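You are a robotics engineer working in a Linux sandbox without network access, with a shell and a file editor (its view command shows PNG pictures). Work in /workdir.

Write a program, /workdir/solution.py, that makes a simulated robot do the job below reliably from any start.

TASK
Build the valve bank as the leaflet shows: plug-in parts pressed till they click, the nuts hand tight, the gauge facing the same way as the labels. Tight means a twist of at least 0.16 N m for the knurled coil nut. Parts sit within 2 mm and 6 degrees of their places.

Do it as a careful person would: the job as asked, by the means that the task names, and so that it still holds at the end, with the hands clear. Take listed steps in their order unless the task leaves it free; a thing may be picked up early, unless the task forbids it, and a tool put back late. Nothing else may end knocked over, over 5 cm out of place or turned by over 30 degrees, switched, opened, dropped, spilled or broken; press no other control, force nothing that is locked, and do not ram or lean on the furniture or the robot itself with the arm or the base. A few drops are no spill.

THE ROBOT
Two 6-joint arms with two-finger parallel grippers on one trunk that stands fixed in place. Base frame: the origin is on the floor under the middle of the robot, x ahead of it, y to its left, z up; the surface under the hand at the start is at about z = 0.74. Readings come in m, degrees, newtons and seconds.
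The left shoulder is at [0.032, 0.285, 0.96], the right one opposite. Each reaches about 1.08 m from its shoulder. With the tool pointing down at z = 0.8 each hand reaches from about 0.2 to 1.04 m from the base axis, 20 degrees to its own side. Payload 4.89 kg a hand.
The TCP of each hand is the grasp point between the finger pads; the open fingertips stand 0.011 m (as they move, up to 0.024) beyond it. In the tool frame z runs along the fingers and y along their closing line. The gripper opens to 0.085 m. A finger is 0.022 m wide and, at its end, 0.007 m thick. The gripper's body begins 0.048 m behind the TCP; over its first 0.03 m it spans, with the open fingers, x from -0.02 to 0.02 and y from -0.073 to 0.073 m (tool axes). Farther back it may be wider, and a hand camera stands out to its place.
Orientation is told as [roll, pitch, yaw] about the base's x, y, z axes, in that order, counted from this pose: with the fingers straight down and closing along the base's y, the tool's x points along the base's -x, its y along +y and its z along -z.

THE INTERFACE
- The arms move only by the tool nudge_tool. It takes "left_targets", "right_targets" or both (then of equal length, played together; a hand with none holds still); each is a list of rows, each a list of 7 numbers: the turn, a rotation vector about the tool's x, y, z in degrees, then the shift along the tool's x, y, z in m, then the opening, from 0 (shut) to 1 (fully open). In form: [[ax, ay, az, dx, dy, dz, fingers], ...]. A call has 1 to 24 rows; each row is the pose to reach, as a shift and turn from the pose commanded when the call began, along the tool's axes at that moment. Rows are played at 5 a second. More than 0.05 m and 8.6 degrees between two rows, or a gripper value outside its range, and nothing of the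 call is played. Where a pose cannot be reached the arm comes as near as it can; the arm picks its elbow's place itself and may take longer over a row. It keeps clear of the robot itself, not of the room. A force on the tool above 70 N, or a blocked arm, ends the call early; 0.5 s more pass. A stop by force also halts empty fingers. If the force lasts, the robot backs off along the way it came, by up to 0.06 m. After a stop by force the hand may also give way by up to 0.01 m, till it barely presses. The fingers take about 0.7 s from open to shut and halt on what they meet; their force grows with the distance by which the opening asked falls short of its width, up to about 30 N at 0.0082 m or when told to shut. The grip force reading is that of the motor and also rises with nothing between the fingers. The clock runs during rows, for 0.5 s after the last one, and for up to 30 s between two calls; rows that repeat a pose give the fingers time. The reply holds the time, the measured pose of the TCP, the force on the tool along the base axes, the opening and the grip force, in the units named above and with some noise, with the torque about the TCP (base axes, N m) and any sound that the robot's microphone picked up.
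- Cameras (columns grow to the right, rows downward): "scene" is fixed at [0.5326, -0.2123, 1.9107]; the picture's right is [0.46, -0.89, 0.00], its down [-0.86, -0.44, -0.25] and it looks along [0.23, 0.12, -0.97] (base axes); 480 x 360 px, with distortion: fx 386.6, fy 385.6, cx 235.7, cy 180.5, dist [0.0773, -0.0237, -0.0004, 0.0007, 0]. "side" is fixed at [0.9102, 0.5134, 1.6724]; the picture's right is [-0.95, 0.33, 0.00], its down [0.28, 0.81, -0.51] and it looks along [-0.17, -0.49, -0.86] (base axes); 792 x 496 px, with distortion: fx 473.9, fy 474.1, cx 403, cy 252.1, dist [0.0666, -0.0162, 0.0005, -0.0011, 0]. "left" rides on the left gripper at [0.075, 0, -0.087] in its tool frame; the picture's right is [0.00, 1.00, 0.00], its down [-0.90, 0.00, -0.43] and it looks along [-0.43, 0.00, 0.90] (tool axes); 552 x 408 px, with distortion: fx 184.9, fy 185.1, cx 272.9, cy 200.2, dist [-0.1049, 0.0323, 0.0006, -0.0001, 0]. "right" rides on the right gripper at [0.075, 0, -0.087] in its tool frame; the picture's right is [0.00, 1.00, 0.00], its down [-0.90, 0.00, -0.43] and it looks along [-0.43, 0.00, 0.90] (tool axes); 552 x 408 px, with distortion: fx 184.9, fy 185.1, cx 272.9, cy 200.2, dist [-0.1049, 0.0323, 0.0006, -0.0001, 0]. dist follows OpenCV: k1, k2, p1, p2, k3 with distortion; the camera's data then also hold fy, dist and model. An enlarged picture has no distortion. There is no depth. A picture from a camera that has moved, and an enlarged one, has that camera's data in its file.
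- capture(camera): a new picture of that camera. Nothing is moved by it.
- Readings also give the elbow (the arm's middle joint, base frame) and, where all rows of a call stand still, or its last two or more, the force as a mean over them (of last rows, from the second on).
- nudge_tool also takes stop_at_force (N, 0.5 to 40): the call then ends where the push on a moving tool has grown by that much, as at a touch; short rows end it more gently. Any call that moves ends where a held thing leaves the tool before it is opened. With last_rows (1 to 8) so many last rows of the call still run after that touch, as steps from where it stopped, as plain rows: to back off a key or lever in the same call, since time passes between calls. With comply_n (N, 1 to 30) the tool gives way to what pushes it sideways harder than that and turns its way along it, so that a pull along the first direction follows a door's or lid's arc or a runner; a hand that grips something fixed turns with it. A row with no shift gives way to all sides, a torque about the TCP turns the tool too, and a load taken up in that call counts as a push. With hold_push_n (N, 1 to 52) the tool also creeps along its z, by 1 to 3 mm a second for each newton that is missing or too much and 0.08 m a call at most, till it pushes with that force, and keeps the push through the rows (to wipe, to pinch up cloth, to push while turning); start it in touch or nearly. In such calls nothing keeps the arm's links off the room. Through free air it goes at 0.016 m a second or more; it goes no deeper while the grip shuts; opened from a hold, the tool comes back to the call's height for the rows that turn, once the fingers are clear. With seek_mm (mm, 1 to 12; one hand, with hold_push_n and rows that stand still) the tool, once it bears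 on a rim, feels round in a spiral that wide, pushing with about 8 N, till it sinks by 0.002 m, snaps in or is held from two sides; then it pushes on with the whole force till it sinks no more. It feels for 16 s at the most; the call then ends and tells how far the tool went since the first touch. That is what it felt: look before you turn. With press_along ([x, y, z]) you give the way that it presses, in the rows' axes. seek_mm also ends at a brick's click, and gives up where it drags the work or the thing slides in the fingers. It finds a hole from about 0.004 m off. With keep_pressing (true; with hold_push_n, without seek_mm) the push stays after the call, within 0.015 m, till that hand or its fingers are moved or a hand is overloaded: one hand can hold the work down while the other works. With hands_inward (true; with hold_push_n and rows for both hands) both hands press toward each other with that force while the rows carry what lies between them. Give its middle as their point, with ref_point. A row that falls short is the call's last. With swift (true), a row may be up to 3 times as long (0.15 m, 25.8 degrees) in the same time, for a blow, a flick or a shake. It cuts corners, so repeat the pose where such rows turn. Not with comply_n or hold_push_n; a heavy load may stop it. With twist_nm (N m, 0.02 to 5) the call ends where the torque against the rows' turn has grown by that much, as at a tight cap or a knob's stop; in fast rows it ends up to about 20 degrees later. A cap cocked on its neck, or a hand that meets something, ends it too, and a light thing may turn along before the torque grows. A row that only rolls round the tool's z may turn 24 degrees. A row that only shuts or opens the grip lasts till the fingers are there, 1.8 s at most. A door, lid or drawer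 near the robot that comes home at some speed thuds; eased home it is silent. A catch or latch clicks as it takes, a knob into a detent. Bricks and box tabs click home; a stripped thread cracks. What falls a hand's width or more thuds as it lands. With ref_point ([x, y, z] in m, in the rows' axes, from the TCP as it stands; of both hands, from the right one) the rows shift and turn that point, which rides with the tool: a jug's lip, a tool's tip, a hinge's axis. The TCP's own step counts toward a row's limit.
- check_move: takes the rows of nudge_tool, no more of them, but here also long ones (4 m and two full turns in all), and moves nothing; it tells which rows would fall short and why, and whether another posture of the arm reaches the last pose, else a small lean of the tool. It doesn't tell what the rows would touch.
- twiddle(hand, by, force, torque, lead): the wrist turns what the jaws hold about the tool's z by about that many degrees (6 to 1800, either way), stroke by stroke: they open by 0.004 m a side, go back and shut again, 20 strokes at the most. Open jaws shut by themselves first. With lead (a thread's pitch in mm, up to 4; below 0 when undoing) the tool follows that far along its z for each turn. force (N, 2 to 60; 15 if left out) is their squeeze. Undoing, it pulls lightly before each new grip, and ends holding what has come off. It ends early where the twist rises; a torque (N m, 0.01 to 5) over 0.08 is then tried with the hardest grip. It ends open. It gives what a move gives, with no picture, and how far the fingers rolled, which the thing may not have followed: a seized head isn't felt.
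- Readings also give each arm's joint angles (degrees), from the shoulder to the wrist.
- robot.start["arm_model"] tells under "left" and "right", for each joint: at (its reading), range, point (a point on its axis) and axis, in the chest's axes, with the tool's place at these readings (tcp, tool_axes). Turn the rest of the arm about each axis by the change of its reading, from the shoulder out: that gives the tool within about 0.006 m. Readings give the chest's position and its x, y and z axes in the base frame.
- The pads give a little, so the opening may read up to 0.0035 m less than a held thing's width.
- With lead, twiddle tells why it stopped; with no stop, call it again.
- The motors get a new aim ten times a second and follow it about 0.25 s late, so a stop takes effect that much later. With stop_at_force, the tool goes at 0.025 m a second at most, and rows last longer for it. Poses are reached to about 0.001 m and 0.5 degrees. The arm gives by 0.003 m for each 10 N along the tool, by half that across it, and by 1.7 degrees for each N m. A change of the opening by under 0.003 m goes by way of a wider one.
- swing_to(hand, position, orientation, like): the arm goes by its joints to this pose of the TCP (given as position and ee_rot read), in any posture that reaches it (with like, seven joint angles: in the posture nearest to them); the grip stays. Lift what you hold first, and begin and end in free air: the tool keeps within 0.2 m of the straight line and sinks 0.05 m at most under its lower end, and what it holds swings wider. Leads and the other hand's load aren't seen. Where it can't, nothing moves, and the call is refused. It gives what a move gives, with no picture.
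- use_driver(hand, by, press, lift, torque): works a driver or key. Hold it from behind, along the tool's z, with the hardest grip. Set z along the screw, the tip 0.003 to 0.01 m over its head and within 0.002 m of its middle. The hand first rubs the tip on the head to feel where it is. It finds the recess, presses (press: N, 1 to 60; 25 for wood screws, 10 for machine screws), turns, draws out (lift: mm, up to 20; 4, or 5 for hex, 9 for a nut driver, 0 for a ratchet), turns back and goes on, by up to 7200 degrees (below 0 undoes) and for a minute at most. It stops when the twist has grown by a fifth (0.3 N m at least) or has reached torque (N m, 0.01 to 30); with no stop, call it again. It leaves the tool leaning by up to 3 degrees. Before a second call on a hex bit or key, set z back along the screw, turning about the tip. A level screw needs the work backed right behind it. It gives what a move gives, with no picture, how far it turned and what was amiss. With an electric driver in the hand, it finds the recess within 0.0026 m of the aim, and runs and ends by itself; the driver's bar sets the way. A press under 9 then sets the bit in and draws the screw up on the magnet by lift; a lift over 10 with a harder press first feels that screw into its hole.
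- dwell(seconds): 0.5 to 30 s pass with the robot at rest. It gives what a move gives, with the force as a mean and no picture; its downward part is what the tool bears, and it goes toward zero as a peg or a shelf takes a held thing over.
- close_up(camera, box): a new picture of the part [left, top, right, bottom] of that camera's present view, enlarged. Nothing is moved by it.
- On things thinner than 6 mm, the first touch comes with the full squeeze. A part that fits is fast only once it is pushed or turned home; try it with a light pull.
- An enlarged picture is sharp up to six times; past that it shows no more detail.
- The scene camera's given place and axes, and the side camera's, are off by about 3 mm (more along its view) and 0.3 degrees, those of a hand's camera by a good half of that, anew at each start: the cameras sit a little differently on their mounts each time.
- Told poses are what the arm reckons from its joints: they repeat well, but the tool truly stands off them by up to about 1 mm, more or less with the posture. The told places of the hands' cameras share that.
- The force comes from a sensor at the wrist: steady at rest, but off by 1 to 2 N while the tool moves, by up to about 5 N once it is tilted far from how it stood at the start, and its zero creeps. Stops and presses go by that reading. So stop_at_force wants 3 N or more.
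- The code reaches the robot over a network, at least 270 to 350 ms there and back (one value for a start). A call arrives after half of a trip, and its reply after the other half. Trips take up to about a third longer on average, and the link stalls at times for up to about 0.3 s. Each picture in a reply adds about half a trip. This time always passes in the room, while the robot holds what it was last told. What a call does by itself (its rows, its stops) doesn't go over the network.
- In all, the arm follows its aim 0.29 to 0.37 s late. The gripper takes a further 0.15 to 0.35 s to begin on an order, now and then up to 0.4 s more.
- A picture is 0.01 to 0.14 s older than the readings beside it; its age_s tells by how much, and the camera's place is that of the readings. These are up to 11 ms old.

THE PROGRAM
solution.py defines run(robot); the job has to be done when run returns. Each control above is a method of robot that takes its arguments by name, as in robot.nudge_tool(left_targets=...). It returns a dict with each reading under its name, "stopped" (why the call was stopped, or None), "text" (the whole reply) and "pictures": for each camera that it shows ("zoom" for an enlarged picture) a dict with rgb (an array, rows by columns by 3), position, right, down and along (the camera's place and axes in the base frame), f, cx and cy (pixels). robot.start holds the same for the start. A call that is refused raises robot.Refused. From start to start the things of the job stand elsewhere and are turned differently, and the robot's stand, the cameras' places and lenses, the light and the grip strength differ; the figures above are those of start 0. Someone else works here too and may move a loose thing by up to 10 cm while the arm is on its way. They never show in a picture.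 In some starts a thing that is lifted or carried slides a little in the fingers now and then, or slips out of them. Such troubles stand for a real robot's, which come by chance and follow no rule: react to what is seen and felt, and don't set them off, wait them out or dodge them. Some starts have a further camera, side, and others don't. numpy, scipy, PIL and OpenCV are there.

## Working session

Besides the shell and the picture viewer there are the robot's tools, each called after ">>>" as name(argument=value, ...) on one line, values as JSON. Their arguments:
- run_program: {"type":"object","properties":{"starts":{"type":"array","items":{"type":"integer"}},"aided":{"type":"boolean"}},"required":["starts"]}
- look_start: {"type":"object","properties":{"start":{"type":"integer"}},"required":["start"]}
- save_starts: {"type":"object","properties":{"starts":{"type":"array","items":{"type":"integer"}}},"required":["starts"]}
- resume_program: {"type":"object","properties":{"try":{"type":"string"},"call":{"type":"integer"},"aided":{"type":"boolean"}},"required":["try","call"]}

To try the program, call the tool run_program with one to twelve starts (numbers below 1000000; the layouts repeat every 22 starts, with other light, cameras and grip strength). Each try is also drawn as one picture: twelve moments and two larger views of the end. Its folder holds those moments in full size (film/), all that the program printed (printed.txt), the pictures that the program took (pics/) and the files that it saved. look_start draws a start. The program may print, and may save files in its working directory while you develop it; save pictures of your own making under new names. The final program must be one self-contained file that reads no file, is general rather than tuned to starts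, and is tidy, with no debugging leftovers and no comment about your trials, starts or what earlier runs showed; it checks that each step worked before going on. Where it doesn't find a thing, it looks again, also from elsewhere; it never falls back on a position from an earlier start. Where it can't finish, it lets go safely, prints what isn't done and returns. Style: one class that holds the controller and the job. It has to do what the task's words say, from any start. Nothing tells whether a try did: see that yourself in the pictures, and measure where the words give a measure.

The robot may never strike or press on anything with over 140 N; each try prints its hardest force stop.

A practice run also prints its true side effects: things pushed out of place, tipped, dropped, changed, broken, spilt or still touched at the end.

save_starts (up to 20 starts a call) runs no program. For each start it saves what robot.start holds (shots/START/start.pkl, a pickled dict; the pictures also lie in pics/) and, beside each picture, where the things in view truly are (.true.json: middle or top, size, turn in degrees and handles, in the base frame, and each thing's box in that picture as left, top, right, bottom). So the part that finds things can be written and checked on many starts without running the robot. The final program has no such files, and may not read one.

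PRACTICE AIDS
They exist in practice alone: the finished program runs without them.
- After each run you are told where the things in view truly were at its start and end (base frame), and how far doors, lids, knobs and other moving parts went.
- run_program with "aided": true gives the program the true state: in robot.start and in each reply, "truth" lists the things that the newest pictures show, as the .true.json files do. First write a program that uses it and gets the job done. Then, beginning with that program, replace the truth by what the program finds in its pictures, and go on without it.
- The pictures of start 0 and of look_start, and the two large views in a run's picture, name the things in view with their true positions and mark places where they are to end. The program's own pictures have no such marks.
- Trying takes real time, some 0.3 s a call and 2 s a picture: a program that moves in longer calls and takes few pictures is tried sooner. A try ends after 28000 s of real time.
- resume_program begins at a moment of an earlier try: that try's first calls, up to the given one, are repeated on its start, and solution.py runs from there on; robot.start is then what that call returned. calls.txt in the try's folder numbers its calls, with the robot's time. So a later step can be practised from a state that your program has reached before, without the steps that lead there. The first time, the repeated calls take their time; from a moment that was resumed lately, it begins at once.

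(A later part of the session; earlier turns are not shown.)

```bash
cd /workdir && ls -la . src runs && cat src/a_geom.py src/b_shapes.py
```

```text
.:
total 10160
drwxr-xr-x  8 agent agent    4096 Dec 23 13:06 .
drwxr-xr-x 22 root  root     4096 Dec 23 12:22 ..
-rw-r--r--  1 agent agent    1804 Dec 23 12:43 b2.py
-rw-r--r--  1 agent agent    4473 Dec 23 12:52 b3.py
-rw-r--r--  1 agent agent    1299 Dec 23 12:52 b6.py
-rw-r--r--  1 agent agent    2177 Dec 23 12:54 b8.py
-rw-r--r--  1 agent agent    3244 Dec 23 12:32 base.py
-rw-r--r--  1 agent agent    2300 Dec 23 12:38 body.py
-rw-r--r--  1 agent agent    3344 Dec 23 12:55 bundle.py
-rw-r--r--  1 agent agent     278 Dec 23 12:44 cams.pkl
-rw-r--r--  1 agent agent     390 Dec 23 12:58 dev.py
-rw-r--r--  1 agent agent    1724 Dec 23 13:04 e1.py
-rw-r--r--  1 agent agent    1243 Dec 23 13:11 e2.py
-rw-r--r--  1 agent agent    5817 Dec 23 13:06 exp.py
-rw-r--r--  1 agent agent     926 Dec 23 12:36 grid.py
-rwxr-xr-x  1 agent agent     102 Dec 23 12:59 mk.sh
-rw-r--r--  1 agent agent     754 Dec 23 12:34 mont.py
drwxr-xr-x  2 agent agent    4096 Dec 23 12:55 old
-rw-r--r--  1 agent agent     254 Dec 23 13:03 om.py
drwxr-xr-x  2 agent agent    4096 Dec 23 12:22 pics
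-rwxr-xr-x  1 agent agent     158 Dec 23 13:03 pr.sh
drwxr-xr-x 10 agent agent    4096 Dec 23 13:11 runs
drwxr-xr-x 24 agent agent    4096 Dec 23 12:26 shots
-rw-r--r--  1 agent agent   26495 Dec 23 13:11 solution.py
drwxr-xr-x  2 agent agent    4096 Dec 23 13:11 src
drwxr-xr-x  3 agent agent    4096 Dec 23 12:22 start0
-rw-r--r--  1 agent agent    1247 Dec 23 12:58 t1.py
-rw-r--r--  1 agent agent    1237 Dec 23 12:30 util.py
-rw-r--r--  1 agent agent 2776156 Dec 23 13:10 v.png
-rw-r--r--  1 agent agent 4171994 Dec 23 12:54 v2.png
-rw-r--r--  1 agent agent 3303563 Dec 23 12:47 v3.png

runs:
total 40
drwxr-xr-x 10 agent agent 4096 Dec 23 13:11 .
drwxr-xr-x  8 agent agent 4096 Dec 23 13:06 ..
drwxr-xr-x  4 agent agent 4096 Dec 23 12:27 003_start21
drwxr-xr-x  4 agent agent 4096 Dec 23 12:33 004_start21
drwxr-xr-x  4 agent agent 4096 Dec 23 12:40 005_start21
drwxr-xr-x  4 agent agent 4096 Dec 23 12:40 005_start3
drwxr-xr-x  4 agent agent 4096 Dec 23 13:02 006_start4
drwxr-xr-x  4 agent agent 4096 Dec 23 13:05 007_start4
drwxr-xr-x  4 agent agent 4096 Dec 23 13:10 008_start4
drwxr-xr-x  4 agent agent 4096 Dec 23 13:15 009_start4

src:
total 32
drwxr-xr-x 2 agent agent 4096 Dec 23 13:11 .
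drwxr-xr-x 8 agent agent 4096 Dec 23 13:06 ..
-rw-r--r-- 1 agent agent 7428 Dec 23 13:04 a_geom.py
-rw-r--r-- 1 agent agent 2582 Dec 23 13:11 b_shapes.py
-rw-r--r-- 1 agent agent 4006 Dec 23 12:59 c_arm.py
-rw-r--r-- 1 agent agent 5029 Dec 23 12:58 d_view.py
"""Builds the valve bank of the leaflet: gaskets, valves, blanking block, coils, nuts, silencers, coupling, gauge.

Lengths are in metres and angles in degrees, except that shapes are drawn in millimetres. A pose is a 4 x 4 matrix.
"""
from functools import lru_cache
from itertools import product
from types import SimpleNamespace as Record

import cv2
import numpy as np
from scipy.spatial import ConvexHull
from scipy.spatial.transform import Rotation

MM = 1e-3
X, Y, Z = np.eye(3)


# ---------------------------------------------------------------- poses

def shift(x=0.0, y=0.0, z=0.0):
    pose = np.eye(4)
    pose[:3, 3] = x, y, z
    return pose


def turn(axis, degrees=1):
    pose = np.eye(4)
    pose[:3, :3] = Rotation.from_rotvec(np.asarray(axis, float) * degrees, degrees=True).as_matrix()
    return pose


def frame(y, z, origin=(0, 0, 0)):
    """The pose with this z axis whose y axis is as near to y as it can be."""
    pose = shift(*origin)
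    x = unit(np.cross(y, z))
    pose[:3, :3] = np.stack([x, np.cross(unit(z), x), unit(z)], 1)
    return pose


def inverse(pose):
    back = np.eye(4)
    back[:3, :3] = pose[:3, :3].T
    back[:3, 3] = -pose[:3, :3].T @ pose[:3, 3]
    return back


def carry(pose, points):
    return points @ pose[:3, :3].T + pose[:3, 3]


def moved(pose, offset):
    return shift(*offset) @ pose


def turned(pose, rotation, about=None):
    """The pose turned by a rotation vector in base axes about a point, by default its own origin."""
    about = pose[:3, 3] if about is None else about
    return shift(*about) @ turn(rotation) @ shift(*-about) @ pose


def rotation_between(a, b):
    """The rotation vector in base axes that turns pose a like pose b."""
    return Rotation.from_matrix(b[:3, :3] @ a[:3, :3].T).as_rotvec(degrees=True)


def blend(a, b, share):
    return moved(turned(a, rotation_between(a, b) * share), (b - a)[:3, 3] * share)


def heading(vector):
    return np.degrees(np.arctan2(vector[..., 1], vector[..., 0]))


def toward(degrees):
    return np.array([np.cos(np.radians(degrees)), np.sin(np.radians(degrees)), 0])


def wrap(degrees, period=360):
    return (degrees + period / 2) % period - period / 2


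def length(vector):
    return np.linalg.norm(vector, axis=-1)


def unit(vector):
    return np.asarray(vector) / (length(vector)[..., None] + 1e-12)


def angle_of(cosine):
    return np.degrees(np.arccos(np.clip(cosine, -1, 1)))


# ---------------------------------------------------------------- shapes

def circle(radius, z, x=0, y=0, sides=32):
    angle = np.linspace(0, 2 * np.pi, sides, endpoint=False)
    return np.stack([x + radius * np.cos(angle), y + radius * np.sin(angle), np.full(sides, z)], 1)


def rectangle(half_x, half_y, z, x=0, y=0, radius=0):
    angles = np.radians([0, 30, 60, 90] if radius else [0])
    return np.array([(x + sx * (half_x - radius) + radius * np.cos(angle + k * np.pi / 2),
                      y + sy * (half_y - radius) + radius * np.sin(angle + k * np.pi / 2), z)
                     for k, (sx, sy) in enumerate([(1, 1), (-1, 1), (-1, -1), (1, -1)]) for angle in angles])


def lathe(*profile, x=0, y=0, sides=32):
    return np.vstack([circle(radius, z, x, y, sides) for radius, z in profile])


def slab(half_x, half_y, low, high, radius=0, bevel=0):
    levels = [(bevel, low), (0, low + bevel), (0, high - bevel), (bevel, high)]
    return np.vstack([rectangle(half_x - cut, half_y - cut, z, radius=max(radius - cut, 0)) for cut, z in levels])


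def box(xs, ys, zs):
    return np.array(list(product(xs, ys, zs)), float)


def along_x(corners, z):
    """Lays a solid that was drawn along z along x, at the height z."""
    return corners[:, [2, 0, 1]] + [0, 0, z]


def edge_samples(corners, hull):
    """Ends, face normals and sharpness of each edge of a convex solid."""
    normals = hull.equations[:, :3]
    return [(*corners[np.intersect1d(hull.simplices[face], hull.simplices[other])], normals[face], normals[other],
             normals[face] @ normals[other] < 0.3)
            for face, others in enumerate(hull.neighbors) for other in others[others > face]
            if normals[face] @ normals[other] < 0.9999]


def skin_samples(corners, hull, spacing):
    """Evenly spread points on a convex solid, each followed by the normal there."""
    samples = []
    for face, plane in zip(corners[hull.simplices], hull.equations):
        steps = int(length(face - np.roll(face, 1, 0)).max() / spacing * 1.5) + 1
        shares = np.array([(a, b, steps - a - b) for a in range(steps + 1) for b in range(steps + 1 - a)]) / steps
        samples.append(np.hstack([shares @ face, np.tile(plane[:3], (len(shares), 1))]))
    samples = np.vstack(samples)
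    return samples[np.unique(np.round(samples[:, :3] / spacing), axis=0, return_index=True)[1]]


def shape(*solids, marks=(), spacing=1.0):
    """A rigid thing made of (colour, corners) convex solids and flat outlines, with samples of its edges and skin."""
    made = Record(colours=[colour for colour, _ in solids], corners=[], planes=[])
    edges, skin = [], []
    for number, (_, corners) in enumerate(solids):
        hull = ConvexHull(corners)
        made.corners.append(corners[hull.vertices] * MM)
        made.planes.append(np.unique(hull.equations.round(5), axis=0) * [1, 1, 1, MM])
        edges += edge_samples(corners, hull)
        skin.append(np.pad(skin_samples(corners, hull, 2.5 * spacing), ((0, 0), (0, 1)), constant_values=number))
    for outline in marks:
        normal = unit(np.cross(outline[1] - outline[0], outline[2] - outline[1]))
        edges += [(a, b, normal, normal, True) for a, b in zip(outline, np.roll(outline, -1, 0))]
    samples = []
    for a, b, first, second, sharp in edges:
        count = int(np.ceil(length(b - a) / spacing))
        samples += [(*(a + (b - a) * (k + 0.5) / count) * MM, *unit(b - a), *first, *second, sharp,
                     length(b - a) / count / spacing) for k in range(count)]
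    samples, skin = np.array(samples), np.vstack(skin)
    made.points, made.tangents, made.first, made.second = np.split(samples[:, :12], 4, axis=1)
    made.sharp, made.weights = samples[:, 12] > 0, samples[:, 13]
    skin = skin[depth_in(made, skin[:, :3] * MM + skin[:, 3:6] * 0.2 * MM) < 0]
    made.skin, made.normals, made.solid = skin[:, :3] * MM, skin[:, 3:6], skin[:, 6].astype(int)
    made.hull = np.vstack(made.corners)
    made.middle = (made.hull.min(0) + made.hull.max(0)) / 2
    made.radius = length(made.hull - made.middle).max()
    return made


def depth_in(form, points):
    """How deep the points lie inside the shape; below zero outside."""
    return -np.min([(points @ planes[:, :3].T + planes[:, 3]).max(-1) for planes in form.planes], 0)


def hides(form, points, eye, margin):
    """Which points lie behind the shape, grown by the margin, as seen from the eye, all in the shape's frame."""
    hidden = np.zeros(len(points), bool)
    for planes in form.planes:
        if (planes[:, :3] @ eye + planes[:, 3]).max() < 0.01:
            continue
        depth = points @ planes[:, :3].T + planes[:, 3] - margin
        rate = (eye - points) @ planes[:, :3].T
        crossing = -depth / np.where(np.abs(rate) < 1e-12, 1e-12, rate)
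        enters = np.where(rate < 0, crossing, 0).max(1)
        leaves = np.where(rate >= 0, crossing, 1).min(1)
        hidden |= np.maximum(enters, 0) < np.minimum(leaves, 1)
    return hidden


# ---------------------------------------------------------------- the things of the job

STEM = ("brass", lathe((2.9, 0), (3.9, 1.2), (3.9, 11)))
STATIONS = {"red": 87, "blue": 29, "green": -29, "dark": -87}
PORTS = {"silencer": [(22, -148), (-22, -148)], "coupling": [(-24, 146)], "gauge": [(18, 146)]}


def manifold_shape():
    pins = [(x, y) for x in (-14, 14) for y in STATIONS.values()]
    labels = [(colour, box((-43.5, -36.5), (y - 17, y + 17), (0, 0.1))) for colour, y in STATIONS.items()]
    plates = [(colour, box((-45.1, -45), (y - 20, y + 20), (-19.5, -6.7))) for colour, y in STATIONS.items()]
    return shape(("grey", slab(45, 180, -26, 0, 4, 0.9)), *labels, *plates,
                 *[("brass", lathe((3.9, 0), (3.9, 9.5), (2.6, 11), x=x, y=y, sides=24)) for x, y in pins],
                 marks=[circle(1.85, 11, x, y, 16) for x, y in pins], spacing=1.5)


def valve_shape(colour):
    fittings = [("brass", along_x(lathe((6.3, side * a), (6.3, side * b), sides=6)[:, [1, 0, 2]], 15))
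                for side in (-1, 1) for a, b in ((26, 29), (32.5, 36))]
    return shape((colour, slab(26, 15, 0, 26, 2, 0.6)), ("grey", lathe((5, 26), (5, 55))),
                 ("grey", lathe((4, 55), (4, 65.5), (2.8, 67))), *fittings)


MANIFOLD = manifold_shape()
SHAPES = {
    "gasket": shape(("orange", slab(27, 16, 0, 3, 4)),
                    marks=[circle(4.63, z, x, sides=24)[::way] for x in (-14, 14) for z, way in ((3, 1), (0, -1))]),
    **{colour + " valve": valve_shape(colour) for colour in ("red", "blue", "green")},
    "blanking block": shape(("dark", slab(26, 15, 0, 16, 2, 0.6)), marks=[circle(3, 16, x, sides=16) for x in (-14, 14)]),
    "coil": shape(("dark", lathe((15, 0), (16, 1), (16, 8))), ("grey", lathe((16.1, 8), (16.1, 22))),
                  ("dark", lathe((16, 22), (16, 29), (15, 30)))),
    "nut": shape(("yellow", lathe((12.3, 0), (12.8, 0.5), (12.8, 11.5), (12.3, 12))), marks=[circle(5.3, 12)]),
    "silencer": shape(STEM, ("brass", lathe((9.1, 11), (9.1, 18), sides=6)),
                      ("copper", lathe((7.45, 18), (7.45, 30.2), (5.1, 42), (4.1, 43)))),
    "coupling": shape(STEM, ("brass", lathe((9.3, 11), (9.3, 19.7), sides=6)), ("grey", lathe((7.15, 19.7), (7.15, 32))),
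                      ("red", lathe((7, 32), (7, 35.7))), marks=[circle(3.1, 35.7)]),
    "gauge": shape(STEM, ("brass", lathe((7, 11), (7, 22), sides=6)),
                   ("dark", along_x(lathe((19.1, -8.1), (20.9, -6.6), (20.9, 13), (20.3, 13.7)), 42)),
                   ("white", along_x(lathe((18.6, -8.3), (18.6, -8.1)), 42))),
}
```

```bash
cd /workdir && cat src/c_arm.py src/d_view.py dev.py exp.py mk.sh
```

```text
# ---------------------------------------------------------------- the arms and grippers

SIDES = {"left": 1, "right": -1}
OTHER = {"left": "right", "right": "left"}
DOWN = np.diag([-1.0, 1, -1, 1])
CAMERA = shift(0.0751, 0, -0.0874) @ turn(Y, -25.52) @ turn(Z, 90)
FULL_GAP = 0.0853
SHOULDER = np.array([0.06, 0.42, 0.96])
UPPER_ARM, FOREARM, WRIST_ASIDE, WRIST_AHEAD, WRIST_TO_TCP = 0.425, 0.392, 0.134, 0.1, 0.242


def tip_reach(gap):
    """How far the fingertips stand beyond the TCP at this opening."""
    return np.sqrt(0.0575 ** 2 - (0.037 - (FULL_GAP - gap) / 2) ** 2) - 0.0332


def pad_solids(gap):
    inner, tip = gap / 2 / MM, tip_reach(gap) / MM
    outline = [(11, tip - 37.4)] + [(5.9 + 5.1 * np.cos(a), tip - 5.1 + 5.1 * np.sin(a)) for a in np.linspace(0, np.pi / 2, 5)]
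    return [("dark", np.array([(way * x, side * y, z) for y in (inner, inner + 6.55) for way in (-1, 1) for x, z in outline]))
            for side in (-1, 1)]


@lru_cache(maxsize=None)
def gripper(gap_mm):
    """The gripper with its camera, in the tool frame."""
    inner, tip = gap_mm / 2, tip_reach(gap_mm * MM) / MM
    elbow_y, elbow_z = np.interp(gap_mm, (0, 34, 85), (55, 61, 66)), np.interp(gap_mm, (0, 34, 85), (-66, -74, -90))
    finger = [(11, [(inner, tip), (inner + 7, tip), (inner, tip - 38), (inner + 7, tip - 38)]),
              (8, [(inner + 7, tip - 5), (inner + 12.5, tip - 8), (inner + 7, tip - 40), (inner + 13.5, tip - 40)]),
              (13.5, [(inner + 7, tip - 38), (inner + 28, tip - 46), (inner + 32, tip - 52), (inner + 7, tip - 54),
                      (elbow_y + 7, elbow_z + 3), (elbow_y + 5, elbow_z - 7), (30, -90)]),
              (19.5, [(inner + 1, tip - 41), (inner + 12, tip - 39), (inner + 14, tip - 47), (7, -80), (19, -86)])]
    solids = [np.array([(x, side * y, z) for x in (-half, half) for y, z in outline])
              for half, outline in finger for side in (-1, 1)]
    solids += [np.vstack([box((-16, 16), (-21, 21), (-48,)), box((-20, 20), (-42, 42), (-78, -98))]),
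               lathe((38, -96), (40, -200), sides=12), box((-58, -30), (-19, 19), (-82, -126)),
               np.array([(x, y, z) for y in (-22, 22) for x, z in ((65, -92), (87, -82), (100, -108), (77, -120))]),
               box((36, 70), (-8, 8), (-102, -129))]
    return shape(*[("dark", corners) for corners in solids], spacing=2.8)


def posture(hand, poses):
    """How the arm stands for each of the tool poses, with its elbow up."""
    side = SIDES[hand]
    shoulder = SHOULDER * [1, side, 1]
    axis = poses[..., :3, 2]
    wrist = poses[..., :3, 3] - WRIST_TO_TCP * axis
    away = wrist - shoulder
    swing = np.radians(heading(away)) + side * np.arcsin(np.minimum(WRIST_ASIDE / length(away[..., :2]), 1))
    ahead = np.stack([np.cos(swing), np.sin(swing), np.zeros_like(swing)], -1)
    aside = np.cross(Z, ahead)
    outward = unit(np.cross(axis, aside))
    reach = wrist - WRIST_AHEAD * outward - shoulder
    span = np.hypot((reach * ahead).sum(-1), reach[..., 2])
    bend = angle_of((span ** 2 - UPPER_ARM ** 2 - FOREARM ** 2) / (2 * UPPER_ARM * FOREARM))
    rise = np.arctan2(reach[..., 2], (reach * ahead).sum(-1)) + np.radians(bend) * FOREARM / (UPPER_ARM + FOREARM)
    elbow = shoulder + UPPER_ARM * (np.cos(rise)[..., None] * ahead + np.sin(rise)[..., None] * Z)
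    roll = np.degrees(np.arctan2((poses[..., :3, 1] * outward).sum(-1), -(poses[..., :3, 0] * outward).sum(-1)))
    return Record(bend=bend, roll=roll, lean=90 - angle_of((axis * aside).sum(-1)), wrist=wrist, outward=outward,
                  knuckle=shoulder + reach, outer=side * aside, elbow=elbow, ahead=ahead)


def reachable(hand, poses, least_bend=14):
    arm = posture(hand, poses)
    return (arm.bend > least_bend) & (arm.bend < 150) & (np.abs(arm.roll) < 170) & (np.abs(arm.lean) < 62)


def with_roll(hand, pose, roll):
    """The pose rolled about the tool's axis till the arm's last joint stands at this angle."""
    return pose @ turn(Z, roll - posture(hand, pose).roll)


# ---------------------------------------------------------------- pictures

def camera_pose(picture):
    return frame(picture["down"], picture["along"], picture["position"])


def make_view(picture, pose):
    """An enlarged picture, which has no distortion, taken from the pose."""
    rgb = np.asarray(picture["rgb"])
    tone = cv2.GaussianBlur(np.log(rgb.astype(np.float32) + 40), (0, 0), 0.8)
    brightness = tone.mean(2, keepdims=True)
    return Record(pose=pose, eye=pose[:3, 3], rgb=rgb, size=np.array(rgb.shape[1::-1]), blockers=[],
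                  focal=np.array([picture["f"], picture.get("fy", picture["f"])]),
                  centre=np.array([picture["cx"], picture["cy"]]), tone=0.8 * brightness + 2.2 * (tone - brightness))


def project(view, points):
    local = (points - view.pose[:3, 3]) @ view.pose[:3, :3]
    return local[..., :2] / np.maximum(local[..., 2:], MM) * view.focal + view.centre


def in_picture(view, pixels, border=0):
    return ((pixels >= border) & (pixels < view.size - 1 - border)).all(-1)


def unblocked(view, points, margin=1.2 * MM):
    clear = np.ones(len(points), bool)
    for form, pose in view.blockers:
        back = inverse(pose)
        clear &= ~hides(form, carry(back, points), carry(back, view.eye), margin)
    return clear


def model_edges(view, form, pose):
    """The shape's outlines and sharp edges as they would show: points, pixels, normals in the picture, weights."""
    eye = carry(inverse(pose), view.eye)
    sight = eye - form.points
    first, second = (form.first * sight).sum(1) > 0, (form.second * sight).sum(1) > 0
    index = np.flatnonzero((first != second) | (first & form.sharp))
    index = index[in_picture(view, project(view, carry(pose, form.points[index])), 4)]
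    index = index[~hides(form, form.points[index], eye, -0.15 * MM)]
    index = index[unblocked(view, carry(pose, form.points[index]))]
    points = carry(pose, form.points[index])
    pixels = project(view, points)
    along = project(view, points + form.tangents[index] @ pose[:3, :3].T * 1e-4) - pixels
    across_sight = length(np.cross(form.tangents[index], unit(sight[index])))
    return points, pixels, unit(along[:, ::-1] * [1, -1]), form.weights[index] * across_sight


def picture_edges(view, pixels, normals, reach):
    """How far along each normal the picture's nearest clear edge lies, and how much it counts (0 to 1)."""
    steps = np.arange(-int(reach) - 3, int(reach) + 4)
    line = pixels[:, None] + steps[:, None] * normals[:, None]
    side = normals[:, None, ::-1] * [1, -1]
    profile = sum(cv2.remap(view.tone, (line + k * side).astype(np.float32), None, cv2.INTER_LINEAR,
                            borderMode=cv2.BORDER_REPLICATE) for k in (-1.5, 0, 1.5)) / 3
    slope = length(profile[:, 2:] - profile[:, :-2]) / 2
    a, b, c = slope[:, :-2], slope[:, 1:-1], slope[:, 2:]
    merit = np.where((b >= a) & (b > c), b * np.exp(-0.5 * (steps[2:-2] / reach) ** 2), 0)
    best = merit.argmax(1)
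    a, b, c, merit = (values[np.arange(len(best)), best] for values in (a, b, c, merit))
    offset = steps[2:-2][best] + np.clip(0.5 * (a - c) / np.minimum(a - 2 * b + c, -1e-6), -0.5, 0.5)
    return offset, np.clip((np.where(merit > 0, b, 0) - 0.02) / 0.05, 0, 1)


def fit(views, form, pose, spread, axes=np.eye(4), reaches=(10, 6, 4, 3, 2, 2)):
    """Moves the pose till the shape's edges lie on those of the pictures.

    spread is how far it may be off along and about the given axes (mm and degrees). Returns the pose and the share
    of its edges that were found.
    """
    freedom = np.kron(np.eye(2), axes[:3, :3].T) * np.array(spread, float)[:, None]
    total, share = np.zeros(6), 0.0
    for reach in reaches:
        pivot = carry(pose, form.middle)
        rates, offsets, strengths, weights = [], [], [], []
        for view in views:
            points, pixels, normals, weight = model_edges(view, form, pose)
            if len(points):
                motion = freedom[:, None, :3] * MM + np.cross(np.radians(freedom[:, None, 3:]), points - pivot)
                rates.append(((project(view, points + motion * 1e-3) - pixels) * normals).sum(-1).T * 1e3)
                offset, strength = picture_edges(view, pixels, normals, reach)
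                offsets.append(offset), strengths.append(strength), weights.append(weight)
        if not rates:
            return pose, 0.0
        rates, offsets, strengths, weights = map(np.concatenate, (rates, offsets, strengths, weights))
        step = np.zeros(6)
        for _ in range(6):
            trust = weights * strengths / (1 + ((offsets - rates @ step) / (reach / 3)) ** 2) / (2 * reach)
            step = np.linalg.solve(rates.T @ (rates * trust[:, None]) + np.eye(6), rates.T @ (trust * offsets) - total)
        total += step
        change = step @ freedom
        pose = moved(turned(pose, change[3:], pivot), change[:3] * MM)
        share = (weights * np.sqrt(strengths) * (np.abs(offsets - rates @ step) < 1.5)).sum() / weights.sum()
    return pose, share


def draw(view,form,pose,im=None,s=2,col=(0,255,255)):
    if im is None: im=cv2.resize(view.rgb[:,:,::-1],None,fx=s,fy=s,interpolation=cv2.INTER_CUBIC)
    _,px,_,_=model_edges(view,form,pose)
    for u in px: cv2.circle(im,(int(round(((u[0]+.5)*s-.5)*16)),int(round(((u[1]+.5)*s-.5)*16))),10,col,-1,cv2.LINE_AA,4)
    return im
np.set_printoptions(precision=2,suppress=True,linewidth=170)
import pickle,time,os
class E:
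    def __init__(s,robot):
        s.robot=robot; s.r=robot.start; s.n=0
        s.open={h:min(1,s.r[h+'_finger_gap']/FULL_GAP) if s.r[h+'_gripper_force']<3 else 0 for h in SIDES}
        s.bias={h:np.zeros(3) for h in SIDES}; s.corr={h:np.eye(4) for h in SIDES}; s.h='right'
    def tool(s,h=None):
        h=h or s.h
        T=shift(*s.r[h+'_position']); T[:3,:3]=Rotation.from_euler('xyz',s.r[h+'_ee_rot'],degrees=True).as_matrix(); return T@DOWN
    def log(s,tag,r):
        h=s.h; s.r=r
        extra=[l for l in r['text'].split('\n') if not l.startswith(('left','right','time','chest'))]
        print(tag,'t',r['time'],'p',np.array(r[h+'_position'])*1000,r[h+'_ee_rot'],'F',r[h+'_wrist_force'],'T',r[h+'_ft_torque'],'gap',r[h+'_finger_gap'],r[h+'_gripper_force'],' | '.join(extra)[:230].replace('the force on the tool changed by as much as was asked; the commanded pose now lies on the row\'s line, as far along as the tool got','FORCE'),{k:v for k,v in r.items() if not k.startswith(('left','right','time','chest','text','stopped','pictures','truth'))} or '')
        return r
    def move(s,*goals,gap=None,step=0.045,deg=8,hold=0,tag='move',**kw):
        h=s.h
        if gap is not None: s.open[h]=float(np.clip(gap/FULL_GAP,0,1))
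        a=s.tool(); poses=[]; start=a
        for b in goals or [a]:
            n=int(max(length((b-a)[:3,3])/step,length(rotation_between(a,b))/deg))+1
            poses+=[blend(a,b,k/n) for k in range(1,n+1)]; a=b
        poses+=[poses[-1]]*hold
        while poses:
            ch,poses=poses[:24],poses[24:]
            rel=[inverse(start)@p for p in ch]
            rows=[[float(v) for v in(*rotation_between(np.eye(4),p),*p[:3,3],s.open[h])] for p in rel]
            s.log(tag,s.robot.nudge_tool(**{h+'_targets':rows},**kw)); start=ch[-1]
            if s.r['stopped']: break
        return s.r
    def by(s,x=0,y=0,z=0,**kw): return s.move(moved(s.tool(),(x,y,z)),**kw)
    def grip(s,gap): return s.move(gap=gap,tag='grip')
    def travel(s,T,z=0.93):
        a=s.tool(); up=moved(a,(0,0,max(0,z-a[2,3]))); ov=moved(T,(0,0,max(0,z-T[2,3])))
        def pull(p):
            for k in range(60):
                if reachable(s.h,p): break
                p=moved(p,-0.005*posture(s.h,p).ahead)
            return p
        ra,rb=posture(s.h,up).roll,posture(s.h,ov).roll
        mids=[pull(with_roll(s.h,frame(Y,up[:3,2]*(1-k)+ov[:3,2]*k,up[:3,3]*(1-k)+ov[:3,3]*k),ra*(1-k)+rb*k)) for k in (0,.25,.5,.75,1)]
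        s.move(*mids,T,tag='travel')
    def settle(s,T,tol=0.0005):
        for k in range(3):
            if length((s.tool()-T)[:3,3])<tol: break
            s.move(T,tag='settle')
    def look(s,P,radius):
        h=s.h; q=carry(inverse(s.tool()@CAMERA),np.array(P)); u=q[:2]/q[2]; r2=u@u; uv=u*(1-0.105*r2+0.032*r2*r2)*185+[273,200]
        hh=np.clip(radius/length(q)*185*(1+r2),34,200); half=np.array([hh*552/408,hh]); uv=np.clip(uv,half,[552,408]-half)
        p=s.robot.close_up(camera=h,box=[int(v) for v in(*(uv-half),*(uv+half))])['pictures']['zoom']
        T=moved(camera_pose(p)@inverse(CAMERA),-s.bias[h])
        pass
        v=make_view(p,T@CAMERA@s.corr[h]); v.tool=T; v.blockers=[(gripper(round(s.r[h+'_finger_gap']*1000)),T)]
        return v
    def calibrate(s):
        h=s.h; s.log('dwell',s.robot.dwell(seconds=0.5)); v=s.look(carry(s.tool(),np.zeros(3)),0.05); s.bias[h]=(v.tool-s.tool())[:3,3]
        v.pose=CAMERA; v.eye=CAMERA[:3,3]; v.blockers=[]
        S=shape(*pad_solids(FULL_GAP),spacing=0.5); T,q=fit([v],S,np.eye(4),[2,2,2,.15,.15,.15],reaches=(14,10,6,4,3,2,2)); s.save('fingers',v,S,T)
        s.corr[h]=inverse(CAMERA)@inverse(T)@CAMERA; print('calib',q,s.corr[h][:3,3]*1000,s.bias[h]*1000)
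    def save(s,name,v,S,T):
        s.n+=1; cv2.imwrite(f'o{s.n:03d}_{name.replace(" ","")}.png',draw(v,S,T))
    def find(s,kind,T,spread=(4,4,0.3,0,0,4),axes=np.eye(4),reaches=(20,14,10,6,4,3,2,2),rad=None):
        S=SHAPES.get(kind,MANIFOLD); v=s.look(carry(T,S.middle),rad or S.radius*1.2+0.01)
        T2,q=fit([v],S,T,spread,axes,reaches); s.save(kind,v,S,T2)
        print('  find',kind,'%.2f'%q,T2[:3,3]*1000,'moved',(T2-T)[:3,3]*1000,rotation_between(T,T2)); s.v=v
        return T2
    def pick(s,kind,P,G,width,margin=0.016,squeeze=0):
        """G: tool pose in the part's frame"""
        s.open[s.h]=(width+margin)/FULL_GAP
        s.travel(moved(P@G,(0,0,0.06)))
        P=s.find(kind,P); s.move(moved(P@G,(0,0,0.02))); s.move(P@G,stop_at_force=8); s.settle(P@G,0.0008)
        P=s.find(kind,P,reaches=(6,4,3,2))
        s.grip(squeeze); H=inverse(s.tool())@P; s.by(z=0.04)
        return s.inhand(kind,H)
    def inhand(s,kind,H):
        T=s.find(kind,s.tool()@H,spread=(1,0.5,1,0.3,1,0.3),axes=s.tool(),reaches=(14,10,6,4,3,2,2))
        H2=inverse(s.v.tool)@T; print('  inhand',H2[:3,3]*1000,'change',(H2-H)[:3,3]*1000,rotation_between(H,H2)); return H2
def grasp(centre,closing,approach,width,reach,aside=0):
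    return frame(closing,approach,np.array(centre)*MM)@shift(aside*MM,0,reach*MM-tip_reach(width*MM))
def resume(robot,st):
    e=E(robot); e.bias['right']=np.array(st['bias']); e.corr['right']=np.array(st['corr']); return e,np.array(st['M'])
ST={'M': [[0.9999999537984481, -0.0003039787838729221, 0.0, 0.8502756278304717], [0.0003039787838729207, 0.9999999537984481, 0.0, -0.17046833416479545], [0.0, 0.0, 0.9999999999999996, 0.7681564382269854], [0.0, 0.0, 0.0, 1.0]], 'bias': [-0.00043988030367236863, -0.0012089065329892457, 0.0001658157783143155], 'corr': [[0.9999994806997556, 0.0009096395164485805, 0.0004595173222351839, -0.00036397365417295763], [-0.0009100584167749609, 0.9999991698198486, 0.0009122243650251859, 0.001426693708717515], [-0.0004586871454227294, -0.0009126420789133704, 0.9999994783451331, -0.0016702254398744815], [0.0, 0.0, 0.0, 1.0]]}
#!/bin/sh
cat src/a_geom.py src/b_shapes.py src/c_arm.py src/d_view.py dev.py exp.py $1 > solution.py
```

```bash
cd /workdir && cat e1.py e2.py pr.sh om.py util.py mont.py; cat runs/009_start4/calls.txt | tail -8; ls runs/009_start4 runs/009_start4/film
```

```text
def run(robot):
    e=E(robot)
    e.h='left'; e.move(moved(DOWN,(0.5,0.5,1.05))); e.h='right'
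    e.travel(moved(DOWN,(0.84,-0.17,0.88))); e.calibrate()
    e.travel(moved(turn(Y,-15)@DOWN,(0.86,-0.175,0.92)))
    M=e.find('manifold',shift(0.8625,-0.172,0.768),spread=(8,8,2,0,0,2),rad=0.13,reaches=(30,20,14,10,6,4,3,2,2))
    e.travel(moved(DOWN,(0.88,-0.11,0.85)))
    M=e.find('manifold',M,spread=(2,2,2,0,0,1),rad=0.07,reaches=(6,4,3,2,2))
    print('STATE',repr(dict(M=M.tolist(),bias=e.bias['right'].tolist(),corr=e.corr['right'].tolist())))
    for P,y in((shift(0.713,-0.107,0.757)@turn(Z,2),0.087),(shift(0.72,-0.275,0.757)@turn(Z,2),-0.087)):
        H=e.pick('gasket',P,grasp((0,0,1.5),Y,-Z,32,2.5),0.032,0.012,squeeze=0.029 if y>0 else 0)
        seat=M@shift(0,y,0)
        e.travel(moved(seat,(0,0,0.02))@inverse(H),0.85); H=e.inhand('gasket',H)
        e.settle(moved(seat,(0,0,0.016))@inverse(H)); e.move(moved(seat,(0,0,0.002))@inverse(H),stop_at_force=4)
        e.grip(0.042); e.by(z=0.04); e.find('gasket',seat,spread=(2,2,2,0,0,3),reaches=(6,4,3,2))
    H=e.pick('red valve',shift(0.657,0.041,0.74)@turn(Z,-12),grasp((0,0,15),Y,-Z,30,7),0.03)
    seat=M@shift(0,0.087,0.003)
    e.travel(moved(seat,(0,0,0.02))@inverse(H),0.88); H=e.inhand('red valve',H)
    e.settle(moved(seat,(0,0,0.013))@inverse(H)); print('seat tool z',(seat@inverse(H))[:3,3]*1000)
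    e.move(moved(seat,(0,0,-0.002))@inverse(H),stop_at_force=4)
    for k in range(12):
        e.by(z=-0.0015,hold=2)
        if e.r['right_wrist_force'][2]>45: break
    H=e.inhand('red valve',H)
    e.by(z=0.002*e.r['right_wrist_force'][2]/7); e.by(z=0.002,hold=2)
    e.grip(0.04); e.by(z=0.06); e.find('red valve',seat,spread=(2,2,4,0,0,3))
def run(robot):
    e,M=resume(robot,ST)
    a=np.radians(28); e.by(z=0.05)
    H=e.pick('coil',shift(1.029,-0.197,0.74)@turn(Z,5),grasp((0,0,17),Y,(np.sin(a),0,-np.cos(a)),32,9),0.032)
    seat=M@shift(0,0.087,0.029)
    e.travel(moved(seat,(0,0,0.05))@inverse(H),0.92); e.inhand('coil',H)
    e.settle(moved(seat,(0,0,0.044))@inverse(H),0.0008); print('seat tool z',(seat@inverse(H))[:3,3]*1000)
    e.move(moved(seat,(0,0,-0.003))@inverse(H),stop_at_force=5)
    e.grip(0.044); e.by(z=0.06); e.find('coil',seat,spread=(2,2,4,0,0,0))
    H=e.pick('nut',shift(0.644,-0.029,0.74),grasp((0,0,6),Y,-Z,25.5,4.5),0.0255)
    seat=M@shift(0,0.087,0.059)
    e.travel(moved(seat,(0,0,0.02))@inverse(H),0.9); e.inhand('nut',H)
    e.settle(moved(seat,(0,0,0.014))@inverse(H),0.0008); print('seat tool z',(seat@inverse(H))[:3,3]*1000)
    e.move(moved(seat,(0,0,-0.003))@inverse(H),stop_at_force=4)
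    for k in range(3):
        t=time.time(); r=robot.twiddle(hand='right',by=1440,lead=1.5,torque=0.2,force=15); print(r['text'].split('\n')[0],time.time()-t); e.log('twiddle',r)
        e.find('nut',seat,spread=(1,1,6,0,0,0))
        if 'twist' in r['text'] : break
    e.open['right']=0.45; e.by(z=0.05); e.find('nut',seat,spread=(0.3,0.3,6,0,0,0))
#!/bin/sh
sed -e 's/right joints allow[^|]*\]//; s/left joints allow[^|]*\]//; s/{"right.*//; s/{"left.*//' /workdir/runs/$1*/printed.txt | cut -c1-${2:-170}
import sys,glob
from mont import mont
fs=sorted(glob.glob(f'/workdir/runs/{sys.argv[1]}*/o[0-9]*.png'))
fs=[f for f in fs if int(sys.argv[2])<=int(f.split('/')[-1][1:4])<=int(sys.argv[3])]
c=int(sys.argv[4]); mont(fs,'/workdir/v.png',c,min(1920//c,800))
import pickle, json, glob, numpy as np, cv2
def load_start(i): return pickle.load(open(f'/workdir/shots/{i}/start.pkl','rb'))
def truth(i):
    T={}
    for f in glob.glob(f'/workdir/shots/{i}/pics/*.true.json'):
        for t in json.load(open(f))['things']:
            T[(t['name'],tuple(t['centre']))]=t
    return list(T.values())
def load_pic(path):
    path=path.replace('.png','').replace('.json','')
    d=json.load(open(path+'.json'))
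    d['rgb']=cv2.imread(path+'.png')[:,:,::-1].copy()
    for k in('position','right','down','along'): d[k]=np.array(d[k])
    return d
def project(pic,P):
    q=(P-pic['position'])@np.array([pic['right'],pic['down'],pic['along']]).T
    x,y=q[...,0]/q[...,2],q[...,1]/q[...,2]
    if 'dist' in pic:
        k1,k2,p1,p2,k3=pic['dist']; r=x*x+y*y; s=1+r*(k1+r*(k2+r*k3))
        x,y=x*s+2*p1*x*y+p2*(r+2*x*x), y*s+p1*(r+2*y*y)+2*p2*x*y
    return np.stack([pic['f']*x+pic['cx'],pic.get('fy',pic['f'])*y+pic['cy']],-1)
def ortho(pic,x0,x1,y0,y1,z,res):
    xs=np.arange(x1,x0,-res); ys=np.arange(y1,y0,-res)
    X,Y=np.meshgrid(xs,ys,indexing='ij')
    uv=project(pic,np.stack([X,Y,np.full_like(X,z)],-1)).astype(np.float32)
    return cv2.remap(pic['rgb'],uv[...,0],uv[...,1],cv2.INTER_CUBIC)
import cv2,glob,numpy as np,sys
def mont(fs,out,cols=3,w=640):
    ims=[]
    for f in fs:
        im=cv2.imread(f); im=cv2.resize(im,(w,int(w*408/552)),interpolation=cv2.INTER_CUBIC)
        cv2.putText(im,f.split('/')[-1][:-4],(5,20),0,0.6,(0,255,255),2); ims.append(im)
    while len(ims)%cols: ims.append(ims[0]*0)
    cv2.imwrite(out,np.vstack([np.hstack(ims[i:i+cols]) for i in range(0,len(ims),cols)]))
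if __name__=='__main__':
    d=sys.argv[1]; a=int(sys.argv[2]); b=int(sys.argv[3])
    fs=sorted(glob.glob(f'/workdir/runs/{d}*/pics/*.png'))
    fs=[f for f in fs if a<=int(f.split('/')[-1].split('_')[0])<=b]
    cols=int(sys.argv[4]) if len(sys.argv)>4 else 3
    mont(fs,sys.argv[5] if len(sys.argv)>5 else '/workdir/v.png',cols,1920//cols)
106 220.3 s twiddle
107 220.6 s close_up
108 285.4 s twiddle
109 285.7 s close_up
110 323.9 s twiddle
111 324.1 s close_up
112 325.7 s nudge_tool
113 326.0 s close_up
runs/009_start4:
calls.txt
film
film.png
o001_coil.png
o002_coil.png
o003_coil.png
o004_coil.png
o005_coil.png
o006_nut.png
o007_nut.png
o008_nut.png
o009_nut.png
o010_nut.png
o011_nut.png
o012_nut.png
o013_nut.png
pics
printed.txt
solution.py

runs/009_start4/film:
00_100s.png
01_106s.png
02_111s.png
03_118s.png
04_126s.png
05_133s.png
06_142s.png
07_149s.png
08_220s.png
09_285s.png
10_324s.png
11_326s.png
```

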